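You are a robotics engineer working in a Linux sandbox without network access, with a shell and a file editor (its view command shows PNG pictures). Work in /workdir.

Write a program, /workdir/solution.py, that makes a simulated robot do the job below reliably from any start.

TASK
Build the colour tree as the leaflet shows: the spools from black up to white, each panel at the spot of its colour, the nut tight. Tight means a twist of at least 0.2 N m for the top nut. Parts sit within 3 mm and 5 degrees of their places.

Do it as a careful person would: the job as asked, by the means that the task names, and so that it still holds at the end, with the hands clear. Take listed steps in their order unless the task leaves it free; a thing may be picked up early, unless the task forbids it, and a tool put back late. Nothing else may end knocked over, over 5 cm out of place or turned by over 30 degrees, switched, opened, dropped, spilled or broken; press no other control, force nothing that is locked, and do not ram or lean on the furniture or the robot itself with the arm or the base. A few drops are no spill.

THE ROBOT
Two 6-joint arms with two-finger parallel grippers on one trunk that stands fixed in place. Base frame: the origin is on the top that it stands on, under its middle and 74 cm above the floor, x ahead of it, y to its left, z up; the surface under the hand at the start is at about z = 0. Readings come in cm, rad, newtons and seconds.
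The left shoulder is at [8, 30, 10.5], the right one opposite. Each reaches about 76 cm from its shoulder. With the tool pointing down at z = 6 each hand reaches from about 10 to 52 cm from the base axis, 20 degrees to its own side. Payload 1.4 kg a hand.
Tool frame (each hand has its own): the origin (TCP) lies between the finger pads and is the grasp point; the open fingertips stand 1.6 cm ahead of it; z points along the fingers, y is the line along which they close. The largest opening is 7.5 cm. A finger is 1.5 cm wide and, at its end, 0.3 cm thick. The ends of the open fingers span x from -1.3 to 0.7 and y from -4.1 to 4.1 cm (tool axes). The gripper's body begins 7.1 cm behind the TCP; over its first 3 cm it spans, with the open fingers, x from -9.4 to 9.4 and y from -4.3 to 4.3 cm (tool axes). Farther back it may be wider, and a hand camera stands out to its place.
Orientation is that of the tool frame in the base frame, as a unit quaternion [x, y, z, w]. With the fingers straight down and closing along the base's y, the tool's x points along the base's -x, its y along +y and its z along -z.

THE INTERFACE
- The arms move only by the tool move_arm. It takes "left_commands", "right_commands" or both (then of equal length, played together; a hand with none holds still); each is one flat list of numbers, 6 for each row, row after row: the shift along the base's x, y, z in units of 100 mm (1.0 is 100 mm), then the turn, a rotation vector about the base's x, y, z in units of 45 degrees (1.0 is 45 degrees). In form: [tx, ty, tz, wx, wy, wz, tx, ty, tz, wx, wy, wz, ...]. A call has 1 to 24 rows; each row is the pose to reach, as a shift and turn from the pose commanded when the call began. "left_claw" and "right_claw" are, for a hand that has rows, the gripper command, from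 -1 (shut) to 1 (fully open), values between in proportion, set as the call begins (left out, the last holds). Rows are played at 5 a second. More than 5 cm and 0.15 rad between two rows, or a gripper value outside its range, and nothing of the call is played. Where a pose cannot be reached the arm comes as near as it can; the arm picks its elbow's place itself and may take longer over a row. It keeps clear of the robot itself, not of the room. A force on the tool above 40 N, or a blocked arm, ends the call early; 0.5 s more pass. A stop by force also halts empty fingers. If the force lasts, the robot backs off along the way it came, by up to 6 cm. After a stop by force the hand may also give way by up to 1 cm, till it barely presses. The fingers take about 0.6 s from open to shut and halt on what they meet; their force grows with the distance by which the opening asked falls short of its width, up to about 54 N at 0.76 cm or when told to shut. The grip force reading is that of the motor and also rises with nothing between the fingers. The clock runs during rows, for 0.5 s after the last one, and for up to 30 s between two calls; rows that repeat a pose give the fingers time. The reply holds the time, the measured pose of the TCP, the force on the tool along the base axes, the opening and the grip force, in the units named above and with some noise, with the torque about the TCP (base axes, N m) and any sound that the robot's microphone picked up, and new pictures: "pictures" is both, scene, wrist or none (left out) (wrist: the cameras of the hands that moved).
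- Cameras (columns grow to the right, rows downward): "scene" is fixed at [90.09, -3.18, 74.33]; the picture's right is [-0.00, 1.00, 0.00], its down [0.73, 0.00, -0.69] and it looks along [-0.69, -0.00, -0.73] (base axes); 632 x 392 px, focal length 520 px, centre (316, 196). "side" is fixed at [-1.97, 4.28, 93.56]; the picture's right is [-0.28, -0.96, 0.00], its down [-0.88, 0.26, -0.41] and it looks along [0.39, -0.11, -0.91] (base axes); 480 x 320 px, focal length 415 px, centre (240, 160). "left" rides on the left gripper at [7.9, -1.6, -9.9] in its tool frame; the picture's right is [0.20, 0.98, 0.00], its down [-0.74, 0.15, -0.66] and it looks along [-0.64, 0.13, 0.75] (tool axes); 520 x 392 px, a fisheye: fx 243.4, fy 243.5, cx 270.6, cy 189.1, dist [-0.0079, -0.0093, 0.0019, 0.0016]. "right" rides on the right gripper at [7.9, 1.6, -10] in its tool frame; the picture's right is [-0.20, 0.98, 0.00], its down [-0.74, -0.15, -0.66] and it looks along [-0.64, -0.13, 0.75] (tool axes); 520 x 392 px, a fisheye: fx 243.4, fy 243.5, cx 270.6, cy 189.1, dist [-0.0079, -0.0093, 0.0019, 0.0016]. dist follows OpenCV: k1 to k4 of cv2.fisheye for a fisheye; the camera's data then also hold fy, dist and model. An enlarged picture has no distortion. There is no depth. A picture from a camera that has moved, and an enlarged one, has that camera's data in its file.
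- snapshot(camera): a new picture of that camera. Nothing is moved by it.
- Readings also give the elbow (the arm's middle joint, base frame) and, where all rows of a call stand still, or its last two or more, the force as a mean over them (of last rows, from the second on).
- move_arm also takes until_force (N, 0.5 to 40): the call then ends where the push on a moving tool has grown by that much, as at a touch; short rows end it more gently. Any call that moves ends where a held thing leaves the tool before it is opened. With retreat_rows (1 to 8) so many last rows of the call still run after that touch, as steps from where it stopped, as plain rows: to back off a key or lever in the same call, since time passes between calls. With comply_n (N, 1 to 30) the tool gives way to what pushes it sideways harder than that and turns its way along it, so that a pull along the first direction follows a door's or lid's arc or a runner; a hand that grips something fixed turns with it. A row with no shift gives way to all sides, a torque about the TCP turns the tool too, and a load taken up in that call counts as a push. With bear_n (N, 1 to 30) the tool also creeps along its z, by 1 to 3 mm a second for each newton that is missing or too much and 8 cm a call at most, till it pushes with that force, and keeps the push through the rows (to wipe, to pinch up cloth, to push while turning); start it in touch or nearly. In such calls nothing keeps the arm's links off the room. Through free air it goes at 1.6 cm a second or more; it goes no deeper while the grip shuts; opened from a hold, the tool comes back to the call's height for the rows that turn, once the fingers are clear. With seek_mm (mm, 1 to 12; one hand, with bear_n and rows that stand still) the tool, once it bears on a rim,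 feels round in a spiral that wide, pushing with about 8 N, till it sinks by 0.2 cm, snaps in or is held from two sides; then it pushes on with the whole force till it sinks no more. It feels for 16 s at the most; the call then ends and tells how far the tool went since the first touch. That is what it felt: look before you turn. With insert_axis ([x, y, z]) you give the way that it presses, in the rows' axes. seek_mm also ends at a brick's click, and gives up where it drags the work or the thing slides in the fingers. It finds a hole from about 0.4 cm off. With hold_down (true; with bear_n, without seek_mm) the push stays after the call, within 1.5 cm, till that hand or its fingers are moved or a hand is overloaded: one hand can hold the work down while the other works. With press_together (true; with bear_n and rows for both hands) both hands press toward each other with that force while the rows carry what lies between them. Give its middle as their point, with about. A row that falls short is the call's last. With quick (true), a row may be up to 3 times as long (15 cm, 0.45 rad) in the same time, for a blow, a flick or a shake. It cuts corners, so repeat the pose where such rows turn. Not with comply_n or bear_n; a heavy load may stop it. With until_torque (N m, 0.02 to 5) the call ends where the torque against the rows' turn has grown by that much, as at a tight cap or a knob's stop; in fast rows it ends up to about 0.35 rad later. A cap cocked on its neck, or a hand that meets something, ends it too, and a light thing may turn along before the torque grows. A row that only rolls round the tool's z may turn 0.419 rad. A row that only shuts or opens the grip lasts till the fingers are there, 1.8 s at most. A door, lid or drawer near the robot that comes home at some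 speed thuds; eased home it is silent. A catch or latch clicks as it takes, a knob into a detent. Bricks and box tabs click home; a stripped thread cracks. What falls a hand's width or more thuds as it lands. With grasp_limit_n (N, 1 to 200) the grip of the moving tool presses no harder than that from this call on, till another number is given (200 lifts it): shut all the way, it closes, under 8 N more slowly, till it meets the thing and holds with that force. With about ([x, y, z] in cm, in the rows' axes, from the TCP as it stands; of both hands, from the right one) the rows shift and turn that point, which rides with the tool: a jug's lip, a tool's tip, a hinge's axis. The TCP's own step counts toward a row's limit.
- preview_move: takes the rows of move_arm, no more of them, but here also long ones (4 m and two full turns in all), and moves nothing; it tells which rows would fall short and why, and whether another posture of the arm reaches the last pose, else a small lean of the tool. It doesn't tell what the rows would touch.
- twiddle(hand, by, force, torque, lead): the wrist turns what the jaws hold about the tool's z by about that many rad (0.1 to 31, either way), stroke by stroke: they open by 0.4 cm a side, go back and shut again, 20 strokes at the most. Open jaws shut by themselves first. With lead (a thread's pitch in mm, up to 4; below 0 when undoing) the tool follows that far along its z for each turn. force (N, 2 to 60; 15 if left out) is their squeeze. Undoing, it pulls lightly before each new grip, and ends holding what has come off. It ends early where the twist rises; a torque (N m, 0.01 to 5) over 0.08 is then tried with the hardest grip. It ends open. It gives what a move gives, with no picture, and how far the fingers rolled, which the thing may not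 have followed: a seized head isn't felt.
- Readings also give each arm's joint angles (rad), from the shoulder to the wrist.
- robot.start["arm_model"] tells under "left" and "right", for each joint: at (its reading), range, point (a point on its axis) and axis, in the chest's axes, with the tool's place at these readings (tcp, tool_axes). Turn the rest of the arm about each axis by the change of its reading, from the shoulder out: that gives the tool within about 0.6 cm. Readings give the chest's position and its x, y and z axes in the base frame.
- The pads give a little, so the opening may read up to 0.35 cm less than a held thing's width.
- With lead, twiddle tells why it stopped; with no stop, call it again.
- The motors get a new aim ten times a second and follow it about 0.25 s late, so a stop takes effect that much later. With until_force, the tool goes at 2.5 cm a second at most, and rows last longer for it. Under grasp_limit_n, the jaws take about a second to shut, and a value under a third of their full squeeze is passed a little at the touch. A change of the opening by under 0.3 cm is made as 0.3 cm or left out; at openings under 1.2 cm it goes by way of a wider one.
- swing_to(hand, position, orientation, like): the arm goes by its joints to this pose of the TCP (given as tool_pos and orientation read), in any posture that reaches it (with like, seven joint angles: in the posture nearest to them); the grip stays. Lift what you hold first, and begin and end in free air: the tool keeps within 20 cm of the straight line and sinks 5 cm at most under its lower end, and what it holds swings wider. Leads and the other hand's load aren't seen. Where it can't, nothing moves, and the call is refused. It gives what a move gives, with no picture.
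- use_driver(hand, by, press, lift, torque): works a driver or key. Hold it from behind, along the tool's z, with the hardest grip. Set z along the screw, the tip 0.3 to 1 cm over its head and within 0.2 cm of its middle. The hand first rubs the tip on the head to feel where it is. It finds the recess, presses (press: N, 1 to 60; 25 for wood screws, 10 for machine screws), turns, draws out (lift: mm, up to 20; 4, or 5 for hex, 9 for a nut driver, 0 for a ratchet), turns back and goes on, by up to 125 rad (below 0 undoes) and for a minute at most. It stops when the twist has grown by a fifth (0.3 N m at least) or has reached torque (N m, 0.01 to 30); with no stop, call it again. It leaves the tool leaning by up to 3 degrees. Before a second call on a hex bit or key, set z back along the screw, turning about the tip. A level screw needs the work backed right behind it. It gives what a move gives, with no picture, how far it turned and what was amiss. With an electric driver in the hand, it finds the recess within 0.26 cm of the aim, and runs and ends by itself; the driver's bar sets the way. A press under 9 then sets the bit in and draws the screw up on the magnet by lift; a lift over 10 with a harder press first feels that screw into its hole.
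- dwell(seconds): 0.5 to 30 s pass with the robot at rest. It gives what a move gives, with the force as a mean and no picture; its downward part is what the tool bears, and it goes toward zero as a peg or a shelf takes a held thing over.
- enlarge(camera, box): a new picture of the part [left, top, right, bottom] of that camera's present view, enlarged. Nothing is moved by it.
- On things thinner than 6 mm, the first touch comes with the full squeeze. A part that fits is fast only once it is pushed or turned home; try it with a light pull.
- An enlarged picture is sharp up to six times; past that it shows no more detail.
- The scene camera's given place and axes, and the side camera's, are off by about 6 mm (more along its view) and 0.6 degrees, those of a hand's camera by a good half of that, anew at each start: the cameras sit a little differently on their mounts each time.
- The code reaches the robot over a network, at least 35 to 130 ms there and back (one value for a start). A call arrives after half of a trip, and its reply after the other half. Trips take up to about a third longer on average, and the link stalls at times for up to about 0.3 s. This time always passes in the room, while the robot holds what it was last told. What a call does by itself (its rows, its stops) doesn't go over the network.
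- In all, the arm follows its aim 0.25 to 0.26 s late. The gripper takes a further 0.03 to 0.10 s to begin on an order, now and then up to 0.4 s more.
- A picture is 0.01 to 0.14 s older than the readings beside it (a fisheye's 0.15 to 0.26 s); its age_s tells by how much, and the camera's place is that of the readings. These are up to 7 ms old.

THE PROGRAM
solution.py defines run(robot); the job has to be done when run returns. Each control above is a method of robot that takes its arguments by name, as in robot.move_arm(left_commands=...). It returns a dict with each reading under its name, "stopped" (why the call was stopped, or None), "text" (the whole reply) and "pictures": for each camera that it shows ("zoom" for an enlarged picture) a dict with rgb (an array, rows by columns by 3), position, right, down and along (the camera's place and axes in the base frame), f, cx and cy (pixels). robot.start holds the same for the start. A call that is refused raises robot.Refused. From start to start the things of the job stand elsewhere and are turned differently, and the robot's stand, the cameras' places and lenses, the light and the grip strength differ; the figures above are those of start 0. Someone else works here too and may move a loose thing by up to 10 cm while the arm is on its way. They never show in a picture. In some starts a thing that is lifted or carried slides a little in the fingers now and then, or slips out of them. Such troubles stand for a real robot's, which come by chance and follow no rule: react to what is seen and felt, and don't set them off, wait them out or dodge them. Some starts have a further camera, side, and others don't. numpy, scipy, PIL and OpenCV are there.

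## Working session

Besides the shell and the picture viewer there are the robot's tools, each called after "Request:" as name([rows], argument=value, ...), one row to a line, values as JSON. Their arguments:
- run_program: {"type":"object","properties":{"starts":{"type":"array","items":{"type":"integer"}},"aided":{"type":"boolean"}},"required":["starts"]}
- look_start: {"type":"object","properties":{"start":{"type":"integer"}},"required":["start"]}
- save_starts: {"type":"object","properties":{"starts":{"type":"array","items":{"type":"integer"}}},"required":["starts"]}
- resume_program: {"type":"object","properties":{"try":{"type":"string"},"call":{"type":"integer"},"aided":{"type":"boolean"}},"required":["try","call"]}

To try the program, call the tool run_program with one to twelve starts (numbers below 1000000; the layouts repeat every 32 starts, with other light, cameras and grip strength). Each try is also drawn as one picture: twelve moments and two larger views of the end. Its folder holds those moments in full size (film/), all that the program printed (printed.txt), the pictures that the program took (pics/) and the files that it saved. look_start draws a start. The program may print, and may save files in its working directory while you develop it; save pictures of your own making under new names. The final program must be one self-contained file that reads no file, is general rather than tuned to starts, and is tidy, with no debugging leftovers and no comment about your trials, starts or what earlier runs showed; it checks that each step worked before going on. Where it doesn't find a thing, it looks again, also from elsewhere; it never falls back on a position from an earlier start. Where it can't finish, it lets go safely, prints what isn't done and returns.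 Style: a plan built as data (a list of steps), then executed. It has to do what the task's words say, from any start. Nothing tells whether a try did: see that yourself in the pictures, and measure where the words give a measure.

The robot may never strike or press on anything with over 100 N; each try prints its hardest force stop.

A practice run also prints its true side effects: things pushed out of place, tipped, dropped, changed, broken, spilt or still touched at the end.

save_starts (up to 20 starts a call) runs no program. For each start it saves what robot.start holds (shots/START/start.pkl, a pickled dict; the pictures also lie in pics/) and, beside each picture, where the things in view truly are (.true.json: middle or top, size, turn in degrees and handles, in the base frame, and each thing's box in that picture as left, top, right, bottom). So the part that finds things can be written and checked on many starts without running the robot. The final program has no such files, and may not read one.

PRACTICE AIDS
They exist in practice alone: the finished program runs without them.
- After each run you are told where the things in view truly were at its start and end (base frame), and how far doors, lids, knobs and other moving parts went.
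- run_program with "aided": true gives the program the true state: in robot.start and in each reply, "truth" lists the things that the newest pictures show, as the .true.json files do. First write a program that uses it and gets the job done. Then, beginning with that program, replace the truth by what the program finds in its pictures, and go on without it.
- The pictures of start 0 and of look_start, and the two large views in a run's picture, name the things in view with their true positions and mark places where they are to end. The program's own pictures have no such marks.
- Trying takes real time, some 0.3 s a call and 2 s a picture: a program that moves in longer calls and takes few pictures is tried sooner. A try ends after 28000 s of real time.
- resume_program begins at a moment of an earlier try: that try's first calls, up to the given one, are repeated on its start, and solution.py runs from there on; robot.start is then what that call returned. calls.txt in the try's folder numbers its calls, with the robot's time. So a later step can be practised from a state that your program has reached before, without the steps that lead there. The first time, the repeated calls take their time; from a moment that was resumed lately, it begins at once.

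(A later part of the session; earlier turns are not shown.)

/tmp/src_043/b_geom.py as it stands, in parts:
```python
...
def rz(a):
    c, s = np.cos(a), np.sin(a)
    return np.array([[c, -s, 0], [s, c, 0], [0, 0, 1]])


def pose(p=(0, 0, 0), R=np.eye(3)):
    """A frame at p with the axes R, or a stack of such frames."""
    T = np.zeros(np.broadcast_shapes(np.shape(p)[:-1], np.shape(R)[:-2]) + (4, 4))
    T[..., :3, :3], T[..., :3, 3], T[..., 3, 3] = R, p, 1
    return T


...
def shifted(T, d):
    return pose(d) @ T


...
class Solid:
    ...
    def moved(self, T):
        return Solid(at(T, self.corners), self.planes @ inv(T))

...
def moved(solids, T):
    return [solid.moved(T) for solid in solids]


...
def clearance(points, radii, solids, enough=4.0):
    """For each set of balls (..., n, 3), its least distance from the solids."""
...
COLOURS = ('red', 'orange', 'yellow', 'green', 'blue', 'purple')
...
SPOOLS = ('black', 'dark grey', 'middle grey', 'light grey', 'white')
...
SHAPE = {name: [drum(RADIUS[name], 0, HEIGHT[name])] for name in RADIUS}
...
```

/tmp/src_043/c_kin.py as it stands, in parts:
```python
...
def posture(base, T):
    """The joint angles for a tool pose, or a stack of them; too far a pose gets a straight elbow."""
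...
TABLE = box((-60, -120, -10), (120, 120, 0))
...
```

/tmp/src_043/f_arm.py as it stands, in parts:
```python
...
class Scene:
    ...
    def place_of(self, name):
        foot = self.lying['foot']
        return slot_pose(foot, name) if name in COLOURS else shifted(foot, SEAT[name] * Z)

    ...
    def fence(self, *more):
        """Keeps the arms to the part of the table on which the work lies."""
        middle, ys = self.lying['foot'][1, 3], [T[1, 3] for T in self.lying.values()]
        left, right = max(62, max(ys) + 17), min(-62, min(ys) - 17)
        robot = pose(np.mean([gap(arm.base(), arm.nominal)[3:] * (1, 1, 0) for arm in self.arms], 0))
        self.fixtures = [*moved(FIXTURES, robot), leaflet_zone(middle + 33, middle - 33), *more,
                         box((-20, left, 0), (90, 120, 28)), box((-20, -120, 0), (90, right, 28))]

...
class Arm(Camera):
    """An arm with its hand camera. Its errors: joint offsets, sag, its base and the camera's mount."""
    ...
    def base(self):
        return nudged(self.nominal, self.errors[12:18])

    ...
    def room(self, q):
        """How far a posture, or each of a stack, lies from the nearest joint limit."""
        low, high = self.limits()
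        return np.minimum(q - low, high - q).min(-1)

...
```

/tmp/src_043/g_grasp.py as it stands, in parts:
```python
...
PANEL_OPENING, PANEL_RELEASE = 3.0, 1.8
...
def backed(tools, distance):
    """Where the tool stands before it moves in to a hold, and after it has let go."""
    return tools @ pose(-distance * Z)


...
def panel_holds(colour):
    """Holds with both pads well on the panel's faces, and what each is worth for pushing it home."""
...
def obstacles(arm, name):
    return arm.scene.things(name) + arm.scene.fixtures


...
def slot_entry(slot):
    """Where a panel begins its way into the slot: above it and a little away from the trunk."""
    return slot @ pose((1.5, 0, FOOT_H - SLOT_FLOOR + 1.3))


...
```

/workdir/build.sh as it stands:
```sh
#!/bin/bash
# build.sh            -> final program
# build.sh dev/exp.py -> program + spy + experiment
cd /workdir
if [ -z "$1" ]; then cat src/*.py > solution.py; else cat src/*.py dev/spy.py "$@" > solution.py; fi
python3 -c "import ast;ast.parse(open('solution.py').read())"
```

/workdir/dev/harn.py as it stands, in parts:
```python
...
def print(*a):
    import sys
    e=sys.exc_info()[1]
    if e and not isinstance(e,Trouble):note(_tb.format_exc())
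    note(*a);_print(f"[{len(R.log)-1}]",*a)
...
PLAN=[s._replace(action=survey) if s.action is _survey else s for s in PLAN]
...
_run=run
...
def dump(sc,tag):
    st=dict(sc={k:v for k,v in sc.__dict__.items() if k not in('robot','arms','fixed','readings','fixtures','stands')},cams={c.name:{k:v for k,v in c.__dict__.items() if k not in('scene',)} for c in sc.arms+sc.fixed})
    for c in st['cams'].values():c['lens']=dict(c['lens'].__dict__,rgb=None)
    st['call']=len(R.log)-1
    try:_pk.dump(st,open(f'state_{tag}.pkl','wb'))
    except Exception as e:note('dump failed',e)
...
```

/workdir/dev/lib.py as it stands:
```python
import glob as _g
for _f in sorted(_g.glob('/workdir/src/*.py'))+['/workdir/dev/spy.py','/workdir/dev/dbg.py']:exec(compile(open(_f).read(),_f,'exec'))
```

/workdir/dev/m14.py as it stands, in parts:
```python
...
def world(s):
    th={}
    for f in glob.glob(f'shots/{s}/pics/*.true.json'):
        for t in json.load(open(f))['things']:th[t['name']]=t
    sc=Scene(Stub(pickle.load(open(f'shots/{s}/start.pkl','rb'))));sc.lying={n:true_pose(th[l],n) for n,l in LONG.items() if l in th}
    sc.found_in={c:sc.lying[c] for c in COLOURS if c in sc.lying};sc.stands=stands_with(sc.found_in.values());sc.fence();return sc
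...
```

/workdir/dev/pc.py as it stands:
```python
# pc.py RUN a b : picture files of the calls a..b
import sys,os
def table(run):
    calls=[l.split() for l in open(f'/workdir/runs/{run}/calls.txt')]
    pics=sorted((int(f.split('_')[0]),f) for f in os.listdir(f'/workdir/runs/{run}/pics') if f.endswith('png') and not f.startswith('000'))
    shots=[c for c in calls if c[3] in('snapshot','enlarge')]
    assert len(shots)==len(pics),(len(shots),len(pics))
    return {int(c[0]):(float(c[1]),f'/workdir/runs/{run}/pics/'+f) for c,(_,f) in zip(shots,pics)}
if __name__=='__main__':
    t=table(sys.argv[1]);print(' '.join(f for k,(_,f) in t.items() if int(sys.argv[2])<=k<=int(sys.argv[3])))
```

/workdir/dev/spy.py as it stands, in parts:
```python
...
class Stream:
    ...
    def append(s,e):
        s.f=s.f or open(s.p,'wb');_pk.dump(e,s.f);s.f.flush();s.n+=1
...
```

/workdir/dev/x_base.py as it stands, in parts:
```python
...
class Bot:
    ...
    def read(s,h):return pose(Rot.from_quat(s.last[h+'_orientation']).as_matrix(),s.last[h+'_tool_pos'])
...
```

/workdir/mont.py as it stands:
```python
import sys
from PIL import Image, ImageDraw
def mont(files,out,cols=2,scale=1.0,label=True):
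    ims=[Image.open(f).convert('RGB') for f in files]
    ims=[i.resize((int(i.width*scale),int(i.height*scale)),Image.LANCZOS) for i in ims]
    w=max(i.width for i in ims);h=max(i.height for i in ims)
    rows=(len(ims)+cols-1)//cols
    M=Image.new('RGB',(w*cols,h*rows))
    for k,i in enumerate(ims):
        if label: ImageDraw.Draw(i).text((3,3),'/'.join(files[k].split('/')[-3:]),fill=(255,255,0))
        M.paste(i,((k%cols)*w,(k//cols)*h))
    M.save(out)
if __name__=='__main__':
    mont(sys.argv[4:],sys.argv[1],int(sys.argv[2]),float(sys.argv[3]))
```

View /workdir/pics/a26.png

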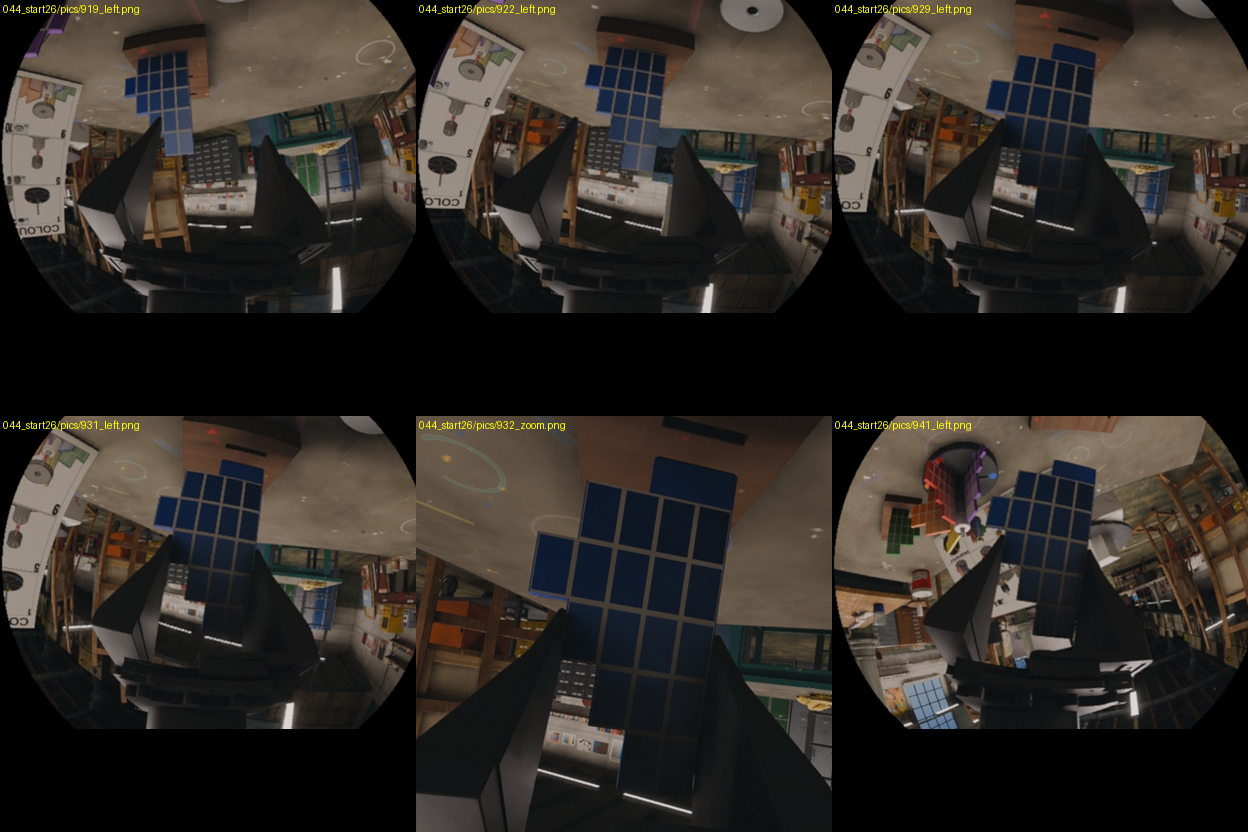

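View /workdir/runs/044_start25/film.png

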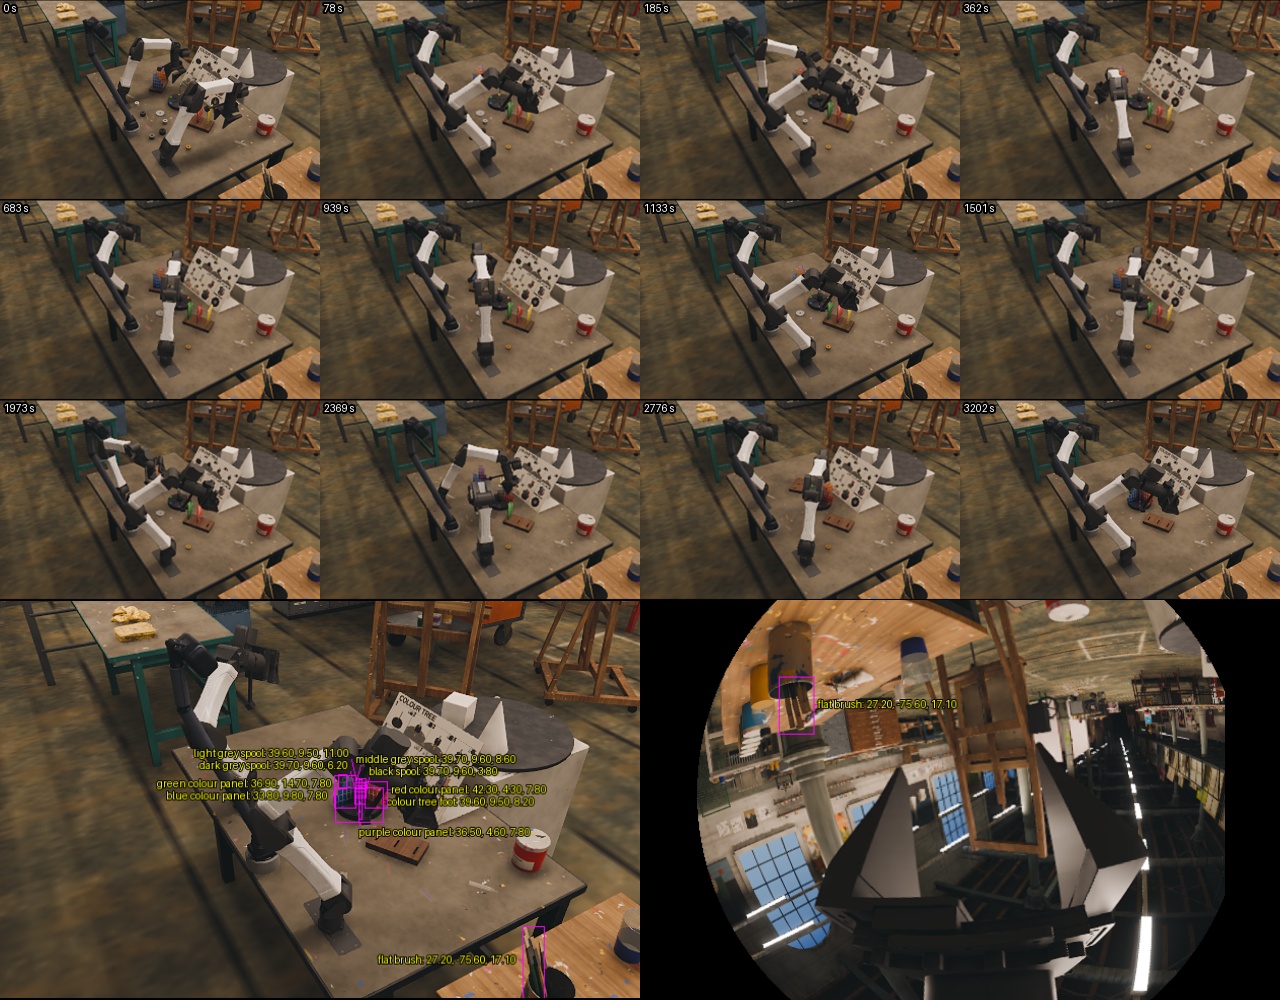

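```bash
cd /workdir; cat > dev/surv.py <<'E'
# where the surveys of an unlogged run begin: whole pictures of the scene/side cameras
import sys;sys.path.insert(0,'/workdir/dev');from pc import table
for run in sys.argv[1:]:
    t=table(run);print(run,[(k,round(s),f.split('_')[-1][:-4]) for k,(s,f) in t.items() if 'scene' in f or 'side' in f])
E
python3 dev/surv.py 044_start25 044_start31 044_start30 043_start23 043_start19; grep -n preview runs/044_start25/calls.txt | tr '\n' ';'
```

```text
044_start25 [(5, 10, 'side'), (40, 78, 'side'), (49, 79, 'scene'), (386, 511, 'side'), (422, 582, 'side'), (431, 583, 'scene'), (692, 888, 'side'), (727, 955, 'side'), (736, 956, 'scene'), (812, 1062, 'side'), (847, 1132, 'side'), (856, 1133, 'scene'), (907, 1216, 'side'), (941, 1280, 'side'), (950, 1281, 'scene'), (996, 1358, 'side'), (1032, 1422, 'side'), (1041, 1423, 'scene'), (1391, 1806, 'side'), (1426, 1871, 'side'), (1435, 1872, 'scene'), (1491, 1963, 'side'), (1525, 2023, 'side'), (1534, 2024, 'scene')]
044_start31 [(5, 10, 'side'), (38, 67, 'side'), (47, 68, 'scene'), (1338, 1507, 'side'), (1373, 1579, 'side'), (1382, 1580, 'scene')]
044_start30 [(5, 10, 'side'), (40, 76, 'side'), (49, 77, 'scene'), (286, 372, 'side'), (320, 433, 'side'), (329, 433, 'scene')]
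043_start23 [(5, 10, 'side'), (39, 75, 'side'), (48, 76, 'scene'), (285, 369, 'side'), (298, 384, 'side'), (333, 452, 'side'), (342, 453, 'scene')]
043_start19 [(5, 10, 'side'), (42, 88, 'side'), (51, 89, 'scene'), (1047, 1259, 'side'), (1082, 1329, 'side'), (1091, 1331, 'scene')]
84:84 137.6 s preview_move;125:125 189.6 s preview_move;186:186 254.8 s preview_move;229:229 308.3 s preview_move;266:266 351.9 s preview_move;1216:1216 1621.8 s preview_move;1378:1378 1786.9 s preview_move;1477:1477 1937.4 s preview_move;1577:1577 2095.8 s preview_move;1609:1609 2138.4 s preview_move;1667:1667 2220.9 s preview_move;1856:1856 2415.5 s preview_move;1956:1956 2508.8 s preview_move;2078:2078 2636.2 s preview_move;2193:2193 2744.4 s preview_move;2266:2266 2835.7 s preview_move;
```

```bash
cd /workdir; awk '$1>=266 && $1<=386{printf "%s%s ", $1, substr($4,1,1)}' runs/044_start25/calls.txt; echo; python3 mont.py pics/a25.png 4 0.6 $(python3 dev/pc.py 044_start25 366 384 | cut -d' ' -f1-16)
```

```text
266p 267m 268m 269m 270s 271e 272m 273m 274m 275m 276s 277e 278m 279s 280e 281e 282e 283m 284m 285m 286m 287s 288e 289e 290e 291m 292m 293m 294s 295e 296e 297e 298m 299m 300m 301m 302m 303m 304m 305m 306m 307s 308e 309e 310e 311e 312e 313e 314m 315m 316s 317e 318e 319e 320m 321s 322e 323e 324e 325m 326m 327m 328m 329m 330m 331m 332s 333e 334e 335e 336m 337m 338s 339e 340e 341e 342m 343m 344m 345m 346m 347m 348m 349m 350m 351m 352m 353s 354e 355e 356e 357m 358m 359m 360m 361s 362e 363e 364e 365m 366s 367e 368e 369e 370m 371m 372m 373m 374m 375m 376m 377m 378m 379s 380e 381e 382e 383m 384m 385m 386s 
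```

View /workdir/pics/a25.png

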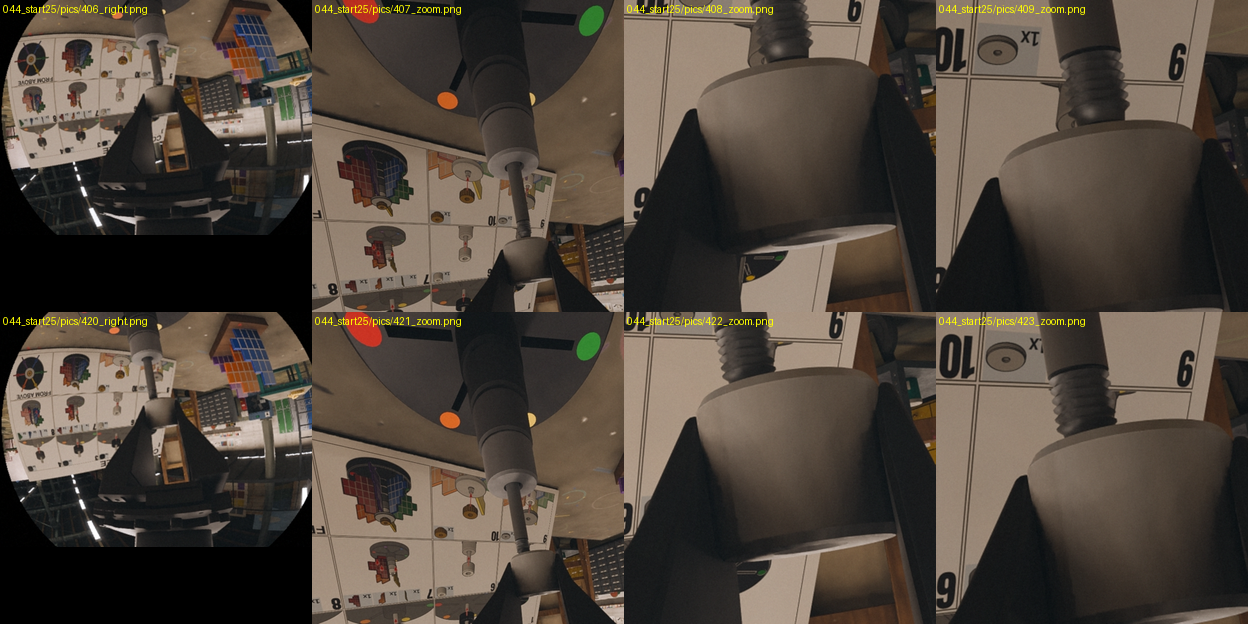

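```bash
cd /workdir; export OMP_NUM_THREADS=1 OPENBLAS_NUM_THREADS=1; cat > dev/m64.py <<'E'
# how good the best hold for each slot is, for every set of panels already in, on random turns of the foot
__name__='x'
exec(open('/workdir/dev/m14.py').read())
rng=np.random.default_rng(int(sys.argv[1]));out=[]
starts=sorted(int(d.split('/')[-1]) for d in glob.glob('shots/*'))
for it in range(int(sys.argv[2])):
    s=starts[it%len(starts)]
    try:sc=world(s)
    except KeyError:continue
    t=time.time();foot=sc.lying['foot']=pose(sc.lying['foot'][:3,3]+np.r_[rng.normal(0,1,2),0],rz(rng.uniform(0,7)));sc.fence()
    for a in sc.arms:a.errors=Arm.USUAL+Arm.SPREAD*rng.standard_normal(24)*0.7
    for n in SPOOLS:sc.lying[n]=sc.place_of(n)
    home={c:sc.lying.pop(c) for c in COLOURS if c in sc.lying};res={}
    for col in COLOURS:
        holds=panel_holds(col)[0];slot=sc.place_of(col);per=[]
        for arm in sc.arms:
            ways = [slot_entry(slot) @ holds, shifted(slot @ holds, 2.9 * Z), slot @ holds, backed(slot @ holds, 3.5),backed(slot @ holds, 1.5)]
            q=posture(arm.base(),np.stack(ways,-3));room=arm.room(q);ok=room[:,:3].min(-1)>-0.03
            if not ok.any():continue
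            cl=lambda solids:np.float16(arm.clearance(q[ok],solids,PANEL_RELEASE))
            per.append(dict(k=np.flatnonzero(ok),room=np.float16(room[ok]),base=cl(obstacles(arm,col)+[TABLE]),on={c:cl(moved(SHAPE[c],sc.place_of(c))) for c in COLOURS if c!=col},off={c:cl(moved(SHAPE[c],T)) for c,T in home.items() if c!=col}))
        res[col]=per
    out.append((s,foot,res));print(it,s,round(time.time()-t),flush=True)
    if it%10==9:pickle.dump(out,open(f'/tmp/slots_{sys.argv[1]}.pkl','wb'))
pickle.dump(out,open(f'/tmp/slots_{sys.argv[1]}.pkl','wb'))
E
nohup python3 dev/m64.py 1 320 > /tmp/m64.log 2>&1 &
cat > dev/e20.py <<'E'

def main(r):
    global ATTEMPTS
    ATTEMPTS=2
    del PLAN[7:]
    _run(r)
E
./build.sh dev/harn.py dev/e20.py; sleep 20; cat /tmp/m64.log
```

```text
0 0 2
1 1 2
2 2 2
3 3 3
4 4 2
5 5 2
6 6 3
7 7 2
8 8 2
```

Request:
run_program(starts=[25,23,30,49], aided=true)

```text
start 25: the program ran to its end; ended at 421 s after 330 calls; force stops 0; side effects: none; picture: runs/046_start25/film.png
truly, at the start (base frame, cm): colour tree foot middle [39.6, 9.5, 8.2], turned -63.0 degrees; black spool middle [15.2, -10.2, 1.2], turned 87.0 degrees; dark grey spool middle [12.5, 10.3, 1.2], turned 40.0 degrees; middle grey spool middle [7.9, -10.9, 1.2], turned 69.0 degrees; light grey spool middle [21.0, -3.4, 1.2], turned 17.0 degrees; white spool middle [13.6, 21.5, 1.2], turned 104.0 degrees; red colour panel middle [39.5, -12.9, 7.4], turned 31.0 degrees; orange colour panel middle [38.5, 33.6, 7.4], turned -47.0 degrees; yellow colour panel middle [42.7, -18.2, 7.4], turned 31.0 degrees; green colour panel middle [36.3, -7.5, 7.4], turned 31.0 degrees; blue colour panel middle [33.9, 29.4, 7.4], turned -47.0 degrees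; purple colour panel middle [43.0, 37.9, 7.4], turned -47.0 degrees; top disc middle [22.8, 6.3, 0.4], turned 89.0 degrees; top nut middle [21.6, -27.9, 0.9], turned -122.0 degrees; slotted stand middle [37.4, 34.4, 1.1], turned -47.0 degrees; slotted stand middle [38.5, -13.7, 1.1], turned 31.0 degrees
truly, at the end (base frame, cm): colour tree foot middle [39.6, 9.5, 8.2], turned -63.0 degrees; black spool middle [39.6, 9.6, 3.8], turned 157.0 degrees; dark grey spool middle [39.6, 9.6, 6.2], turned -24.0 degrees; middle grey spool middle [39.6, 9.5, 8.6], turned -28.0 degrees; light grey spool middle [39.6, 9.5, 11.0], turned 36.0 degrees; white spool middle [39.6, 9.5, 13.4], turned -4.0 degrees; red colour panel middle [39.5, -12.9, 7.4], turned 31.0 degrees; orange colour panel middle [38.5, 33.6, 7.4], turned -47.0 degrees; yellow colour panel middle [42.7, -18.2, 7.4], turned 31.0 degrees; green colour panel middle [36.3, -7.5, 7.4], turned 31.0 degrees; blue colour panel middle [33.9, 29.4, 7.4], turned -47.0 degrees; purple colour panel middle [43.0, 37.9, 7.4], turned -47.0 degrees; top disc middle [22.8, 6.3, 0.4], turned 89.0 degrees; top nut middle [21.6, -27.9, 0.9], turned -122.0 degrees; slotted stand middle [38.5, -13.7, 1.1], turned 31.0 degrees; leaflet middle [64.4, 10.0, 13.3], turned -88.0 degrees
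[330] The colour tree is built.

start 23: the program ran to its end; ended at 439 s after 350 calls; force stops 0; side effects: none; picture: runs/046_start23/film.png
truly, at the start (base frame, cm): colour tree foot middle [33.9, 4.6, 8.2], turned 111.0 degrees; black spool middle [38.9, -13.8, 1.2], turned 120.0 degrees; dark grey spool middle [11.5, 4.7, 1.2], turned -15.0 degrees; middle grey spool middle [29.1, -27.5, 1.2], turned -177.0 degrees; light grey spool middle [30.4, -9.3, 1.2], turned 113.0 degrees; white spool middle [4.9, 15.9, 1.2], turned -148.0 degrees; red colour panel middle [41.7, -26.9, 7.4], turned 13.0 degrees; orange colour panel middle [45.3, 29.2, 7.4], turned -23.0 degrees; yellow colour panel middle [43.0, -32.9, 7.4], turned 13.0 degrees; green colour panel middle [40.3, -20.8, 7.4], turned 13.0 degrees; blue colour panel middle [42.8, 23.5, 7.4], turned -23.0 degrees; purple colour panel middle [47.7, 34.9, 7.4], turned -23.0 degrees; top disc middle [23.4, 24.3, 0.4], turned -12.0 degrees; top nut middle [20.8, -27.7, 0.9], turned 50.0 degrees; slotted stand middle [44.0, 29.5, 1.1], turned -23.0 degrees; slotted stand middle [40.5, -27.4, 1.1], turned 13.0 degrees
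truly, at the end (base frame, cm): colour tree foot middle [33.9, 4.6, 8.2], turned 111.0 degrees; black spool middle [34.0, 4.6, 3.8], turned 147.0 degrees; dark grey spool middle [33.9, 4.7, 6.2], turned 92.0 degrees; middle grey spool middle [33.9, 4.6, 8.6], turned -65.0 degrees; light grey spool middle [33.9, 4.6, 11.0], turned 28.0 degrees; white spool middle [33.9, 4.6, 13.4], turned 67.0 degrees; red colour panel middle [41.7, -26.9, 7.4], turned 13.0 degrees; orange colour panel middle [45.3, 29.2, 7.4], turned -23.0 degrees; yellow colour panel middle [43.0, -32.9, 7.4], turned 13.0 degrees; green colour panel middle [40.3, -20.8, 7.4], turned 13.0 degrees; blue colour panel middle [42.8, 23.5, 7.4], turned -23.0 degrees; purple colour panel middle [47.7, 34.9, 7.4], turned -23.0 degrees; top disc middle [23.4, 24.3, 0.4], turned -12.0 degrees; top nut middle [20.8, -27.7, 0.9], turned 50.0 degrees; slotted stand middle [44.0, 29.5, 1.1], turned -23.0 degrees; leaflet middle [64.1, 8.9, 13.3], turned -88.0 degrees
[350] The colour tree is built.

start 30: the program ran to its end; ended at 586 s after 435 calls; force stops 0; side effects: none; picture: runs/046_start30/film.png
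truly, at the start (base frame, cm): colour tree foot middle [39.9, -27.6, 8.2], turned 159.0 degrees; black spool middle [12.6, -40.7, 1.2], turned 148.0 degrees; dark grey spool middle [16.2, -25.6, 1.2], turned -131.0 degrees; middle grey spool middle [21.6, -50.7, 1.2], turned -104.0 degrees; light grey spool middle [22.4, -21.1, 1.2], turned -131.0 degrees; white spool middle [21.1, -5.1, 1.2], turned -41.0 degrees; red colour panel middle [42.8, -50.3, 7.4], turned 1.0 degrees; orange colour panel middle [44.6, 0.3, 7.4], turned 11.0 degrees; yellow colour panel middle [42.9, -56.5, 7.4], turned 1.0 degrees; green colour panel middle [42.7, -43.9, 7.3], turned 1.0 degrees; blue colour panel middle [45.8, -5.8, 7.4], turned 11.0 degrees; purple colour panel middle [43.4, 6.4, 7.4], turned 11.0 degrees; top disc middle [12.8, -6.5, 0.4], turned 89.0 degrees; top nut middle [27.3, -53.6, 0.9], turned -75.0 degrees; slotted stand middle [41.6, -50.6, 1.1], turned 1.0 degrees; slotted stand middle [43.4, -0.1, 1.1], turned 11.0 degrees
truly, at the end (base frame, cm): colour tree foot middle [39.9, -27.6, 8.2], turned 159.0 degrees; black spool middle [40.0, -27.6, 3.8], turned -99.0 degrees; dark grey spool middle [39.9, -27.6, 6.2], turned 40.0 degrees; middle grey spool middle [39.9, -27.6, 8.6], turned -136.0 degrees; light grey spool middle [39.9, -27.6, 11.0], turned 110.0 degrees; white spool middle [39.9, -27.7, 13.4], turned -78.0 degrees; red colour panel middle [42.8, -50.3, 7.4], turned 1.0 degrees; orange colour panel middle [44.6, 0.3, 7.4], turned 11.0 degrees; yellow colour panel middle [42.9, -56.5, 7.4], turned 1.0 degrees; green colour panel middle [42.7, -43.9, 7.3], turned 1.0 degrees; blue colour panel middle [45.8, -5.8, 7.4], turned 11.0 degrees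; purple colour panel middle [43.4, 6.4, 7.4], turned 11.0 degrees; top disc middle [12.8, -6.5, 0.4], turned 89.0 degrees; top nut middle [27.3, -53.6, 0.9], turned -75.0 degrees; leaflet middle [64.3, -27.4, 13.3], turned -93.0 degrees; slotted stand middle [41.6, -50.6, 1.1], turned 1.0 degrees
[280] Trouble with "put the white spool on the rod": the right arm was stopped in row 12 (right hand): the held thing left the tool; the commanded pose is now the measured one
[435] The colour tree is built.

start 49: the program ran to its end; ended at 382 s after 307 calls; force stops 0; side effects: none; picture: runs/046_start49/film.png
truly, at the start (base frame, cm): colour tree foot middle [37.6, 11.5, 8.2], turned 55.0 degrees; black spool middle [31.0, -14.0, 1.2], turned -40.0 degrees; dark grey spool middle [19.3, 24.1, 1.2], turned 171.0 degrees; middle grey spool middle [18.0, -8.9, 1.2], turned 136.0 degrees; light grey spool middle [19.3, -2.3, 1.2], turned 93.0 degrees; white spool middle [27.7, 33.9, 1.2], turned 171.0 degrees; red colour panel middle [43.5, -12.5, 7.4], turned 13.0 degrees; orange colour panel middle [43.9, 36.3, 7.3], turned -39.0 degrees; yellow colour panel middle [44.9, -18.6, 7.4], turned 13.0 degrees; green colour panel middle [42.0, -6.5, 7.4], turned 13.0 degrees; blue colour panel middle [39.8, 31.4, 7.4], turned -39.0 degrees; purple colour panel middle [47.7, 40.9, 7.4], turned -39.0 degrees; top disc middle [19.0, 5.0, 0.4], turned 55.0 degrees; top nut middle [24.4, -18.2, 0.9], turned 50.0 degrees; slotted stand middle [42.7, 36.8, 1.1], turned -39.0 degrees; slotted stand middle [42.3, -13.0, 1.1], turned 13.0 degrees
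truly, at the end (base frame, cm): colour tree foot middle [37.6, 11.5, 8.2], turned 55.0 degrees; black spool middle [37.6, 11.5, 3.8], turned 16.0 degrees; dark grey spool middle [37.6, 11.4, 6.2], turned 154.0 degrees; middle grey spool middle [37.5, 11.4, 8.6], turned -169.0 degrees; light grey spool middle [37.5, 11.5, 11.0], turned 143.0 degrees; white spool middle [37.6, 11.5, 13.4], turned -130.0 degrees; red colour panel middle [43.5, -12.5, 7.4], turned 13.0 degrees; orange colour panel middle [43.9, 36.3, 7.3], turned -39.0 degrees; yellow colour panel middle [44.9, -18.6, 7.4], turned 13.0 degrees; green colour panel middle [42.0, -6.5, 7.4], turned 13.0 degrees; blue colour panel middle [39.8, 31.4, 7.4], turned -39.0 degrees; purple colour panel middle [47.7, 40.9, 7.4], turned -39.0 degrees; top disc middle [19.0, 5.0, 0.4], turned 55.0 degrees; top nut middle [24.4, -18.2, 0.9], turned 50.0 degrees; leaflet middle [64.2, 12.3, 13.3], turned -90.0 degrees; slotted stand middle [42.3, -13.0, 1.1], turned 13.0 degrees
[307] The colour tree is built.
```

```bash
cd /workdir; tail -2 /tmp/m64.log; cut -c1-170 runs/046_start25/notes.txt; sed -n '/white spool/,$p' runs/046_start30/notes.txt | cut -c1-170
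```

```text
318 31 2
319 49 2
[0] > raise the hands
[2] > find the parts
[82] survey foot [-0.4 -0.2] 0.4 red 0.5/-0 ora 0.2/-1 yel 0.2/-0 gre 0.3/-0 blu 0.1/-1 pur 0.6/-1 bla 0.1 dar 0.1 mid 0.1 lig 0.0 whi 0.2 dis 0.1 nut 0.2 base [[-1.3, -0
[82] > put the black spool on the rod
[88]  loc l 0.70/198 [ 0.1  0.1 -0. ] err[-0.22 -0.28 -0.03] tilt 0.1/0
[94]  loc l 0.65/178 [-0.1 -0.1  0.1] err[-0.45 -0.34  0.03] tilt 0.5/0
[99]   w 0.65/293 1 [ 0.11  0.   18.37] [0.8] Fz 1
[107]   w 0.68/330 1 [-0.07  0.07 16.7 ] [0.7] Fz 2
[114]   w 0.67/334 1 [-0.03 -0.06 16.6 ] [0.9] Fz 2
[116]   tap lag -0.08 Fz 1 [ 0.05  0.02 -0.68]
[128]  sits black True 0.85/691 0.91/336 0.73/276 0.73/198 [-0.03 -0.03 -0.01] [ 0.1 -0.   0. ]
[128] > put the dark grey spool on the rod
[134]  loc r 0.68/186 [ 0.  -0.1 -0. ] err[-0.42 -0.38 -0.04] tilt 0.2/0
[142]  loc r 0.50/167 [-0.1  0.1  0. ] err[-0.48 -0.3   0.02] tilt 2.2/0
[147]   w 0.56/291 1 [-0.19 -0.05 18.41] [0.9] Fz 0
[155]   w 0.54/321 1 [-0.07 -0.05 16.59] [1.3] Fz 1
[160]   tap lag 0.29 Fz 2 [ 0.02 -0.06 -0.38]
[168]   w 0.55/314 1 [ 0.    0.13 16.71] [0.1] Fz 1
[169]   tap lag 0.32 Fz 4 [-0.07 -0.05 -0.27]
[179]   w 0.54/318 2 [ 0.08 -0.06 16.63] [0.2] Fz 2
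[181]   tap lag 0.04 Fz 1 [-0.07 -0.11 -0.53]
[195]  sits dark grey True 0.77/719 0.84/333 0.86/334 0.62/258 0.50/114 0.61/62 [-0.02  0.02  0.02] [0.1 0.1 0. ]
[195] > put the middle grey spool on the rod
[200]  loc r 0.69/182 [0.  0.2 0. ] err[-0.31 -0.31  0.  ] tilt 0.3/0
[208]  loc r 0.55/171 [-0.  -0.2 -0. ] err[-0.22 -0.36 -0.02] tilt 0.2/0
[216]   w 0.59/283 2 [-0.15 -0.46 18.56] [0.3] Fz -2
[225]   w 0.58/316 1 [ 0.03 -0.03 16.5 ] [1.1] Fz 1
[227]   tap lag -0.14 Fz 2 [ 0.04  0.03 -0.69]
[240]  sits middle grey True 0.73/640 0.83/370 0.81/293 0.55/252 0.55/118 0.72/74 [ 0.05 -0.02 -0.  ] [0.1 0.1 0. ]
[240] > put the light grey spool on the rod
[246]  loc l 0.74/184 [-0.1  0.   0. ] err[-0.36 -0.32  0.02] tilt 0.1/0
[256]  loc l 0.68/168 [-0.2 -0.1  0. ] err[-0.44 -0.38  0.05] tilt 0.1/0
[261]   w 0.68/272 1 [ 0.17  0.1  18.39] [0.7] Fz 2
[269]   w 0.66/305 1 [-0.06 -0.02 16.71] [1.3] Fz 1
[273]   tap lag -0.05 Fz 1 [-0.06  0.03 -0.78]
[283]  sits light grey True 0.82/619 0.84/365 0.72/240 0.80/72 [ 0.01 -0.05  0.01] [ 0.  -0.2  0. ]
[283] > put the white spool on the rod
[290]  loc r 0.64/170 [0.2 0.  0. ] err[-0.21 -0.25  0.02] tilt 0.2/0
[297]  loc r 0.60/154 [-0.3  0.4 -0.1] err[-0.61 -0.14  0.09] tilt 0.6/0
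[305]   w 0.55/259 2 [ 0.12 -0.61 18.23] [0.8] Fz 1
[318]   w 0.53/271 2 [-0.01  0.03 16.64] [1.2] Fz 2
[319]   tap lag -0.03 Fz 2 [ 0.05  0.02 -0.69]
[330]  sits white True 0.79/512 0.85/368 0.77/312 0.63/222 0.63/152 0.65/86 [ 0.02 -0.03 -0.  ] [ 0.2  0.  -0. ]
[330] The colour tree is built.
[330] cpu 79
[266] > put the white spool on the rod
[272]  loc r 0.70/176 [-0.1 -0.1 -0.1] err[-0.49 -0.   -0.12] tilt 0.1/0
[279]  loc r 0.60/160 [ 0.   0.2 -0. ] err[-0.52  0.26 -0.11] tilt 0.4/0
[280] Trouble with "put the white spool on the rod": the right arm was stopped in row 12 (right hand): the held thing left the tool; the commanded pose is now the measure
[280] regain
[364]  look ss 0.71/81 [ 0. -0.  0.] err[-0.55 -0.03  0.1 ] tilt 90.0/90
[365]  look ss 0.33/86 [0. 0. 0.] err[-0.7   0.09 -0.1 ] tilt 0.0/90
[367]  look ss 0.28/94 0.41/87 0.41/87 0.28/93 [-0.1 -0.6  0. ] err[36.72 -6.08  0.11] tilt 90.0/90
[369]  look ss 0.47/94 0.41/88 [-0.1  0.1 -0. ] err[37.56 -9.96  0.1 ] tilt 90.0/90
[371]  look ss 0.29/91 0.49/86 0.49/86 0.28/91 [-0.3 -0.3 -0. ] err[38.1  -6.19 -0.09] tilt 0.0/90
[373]  look ss 0.29/93 0.29/83 0.29/83 0.29/93 [0. 0. 0.] err[39.04 14.79  0.1 ] tilt 90.0/90
[373] survey foot [-0.5 -0.2] 0.2 red 0.0/-0 ora 0.2/-0 yel 0.3/1 gre 0.4/0 blu 0.1/-0 pur 0.9/-3 whi 0.3 dis 0.4 nut 0.4 base [[0.8, 0.4], [1.5, 0.3]] t 475
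[374]  loose left lean 46 ends False tip 0.67 merit [1.31] true (array([ 19.2, -25. ,   1.3]), 90, -36.0)
[379]  loc l 0.68/170 [ 0.1  0.  -0.1] err[-0.46 -0.01 -0.04] tilt 89.9/90
[385]  loc l 0.56/152 [-0.1 -0.3  0. ] err[-0.69 -0.07  0.1 ] tilt 89.2/90
[397]  loc r 0.63/174 [-0.3 -0.3 -0.3] err[-0.4  -0.22 -0.27] tilt 0.3/180
[406]  loc r 0.57/156 [0.1 0.  0.1] err[-0.24 -0.22 -0.11] tilt 0.8/180
[414]   w 0.63/256 2 [ 0.02 -0.44 18.28] [0.5] Fz 0
[424]   w 0.60/279 2 [-0.02  0.04 16.72] [0.5] Fz 1
[426]   tap lag -0.06 Fz 2 [ 0.01 -0.05 -0.71]
[435]  sits white True 0.74/530 0.81/381 0.60/237 0.77/150 [ 0.03  0.01 -0.04] [0.1 0.3 0. ]
[435] The colour tree is built.
[435] cpu 163
```

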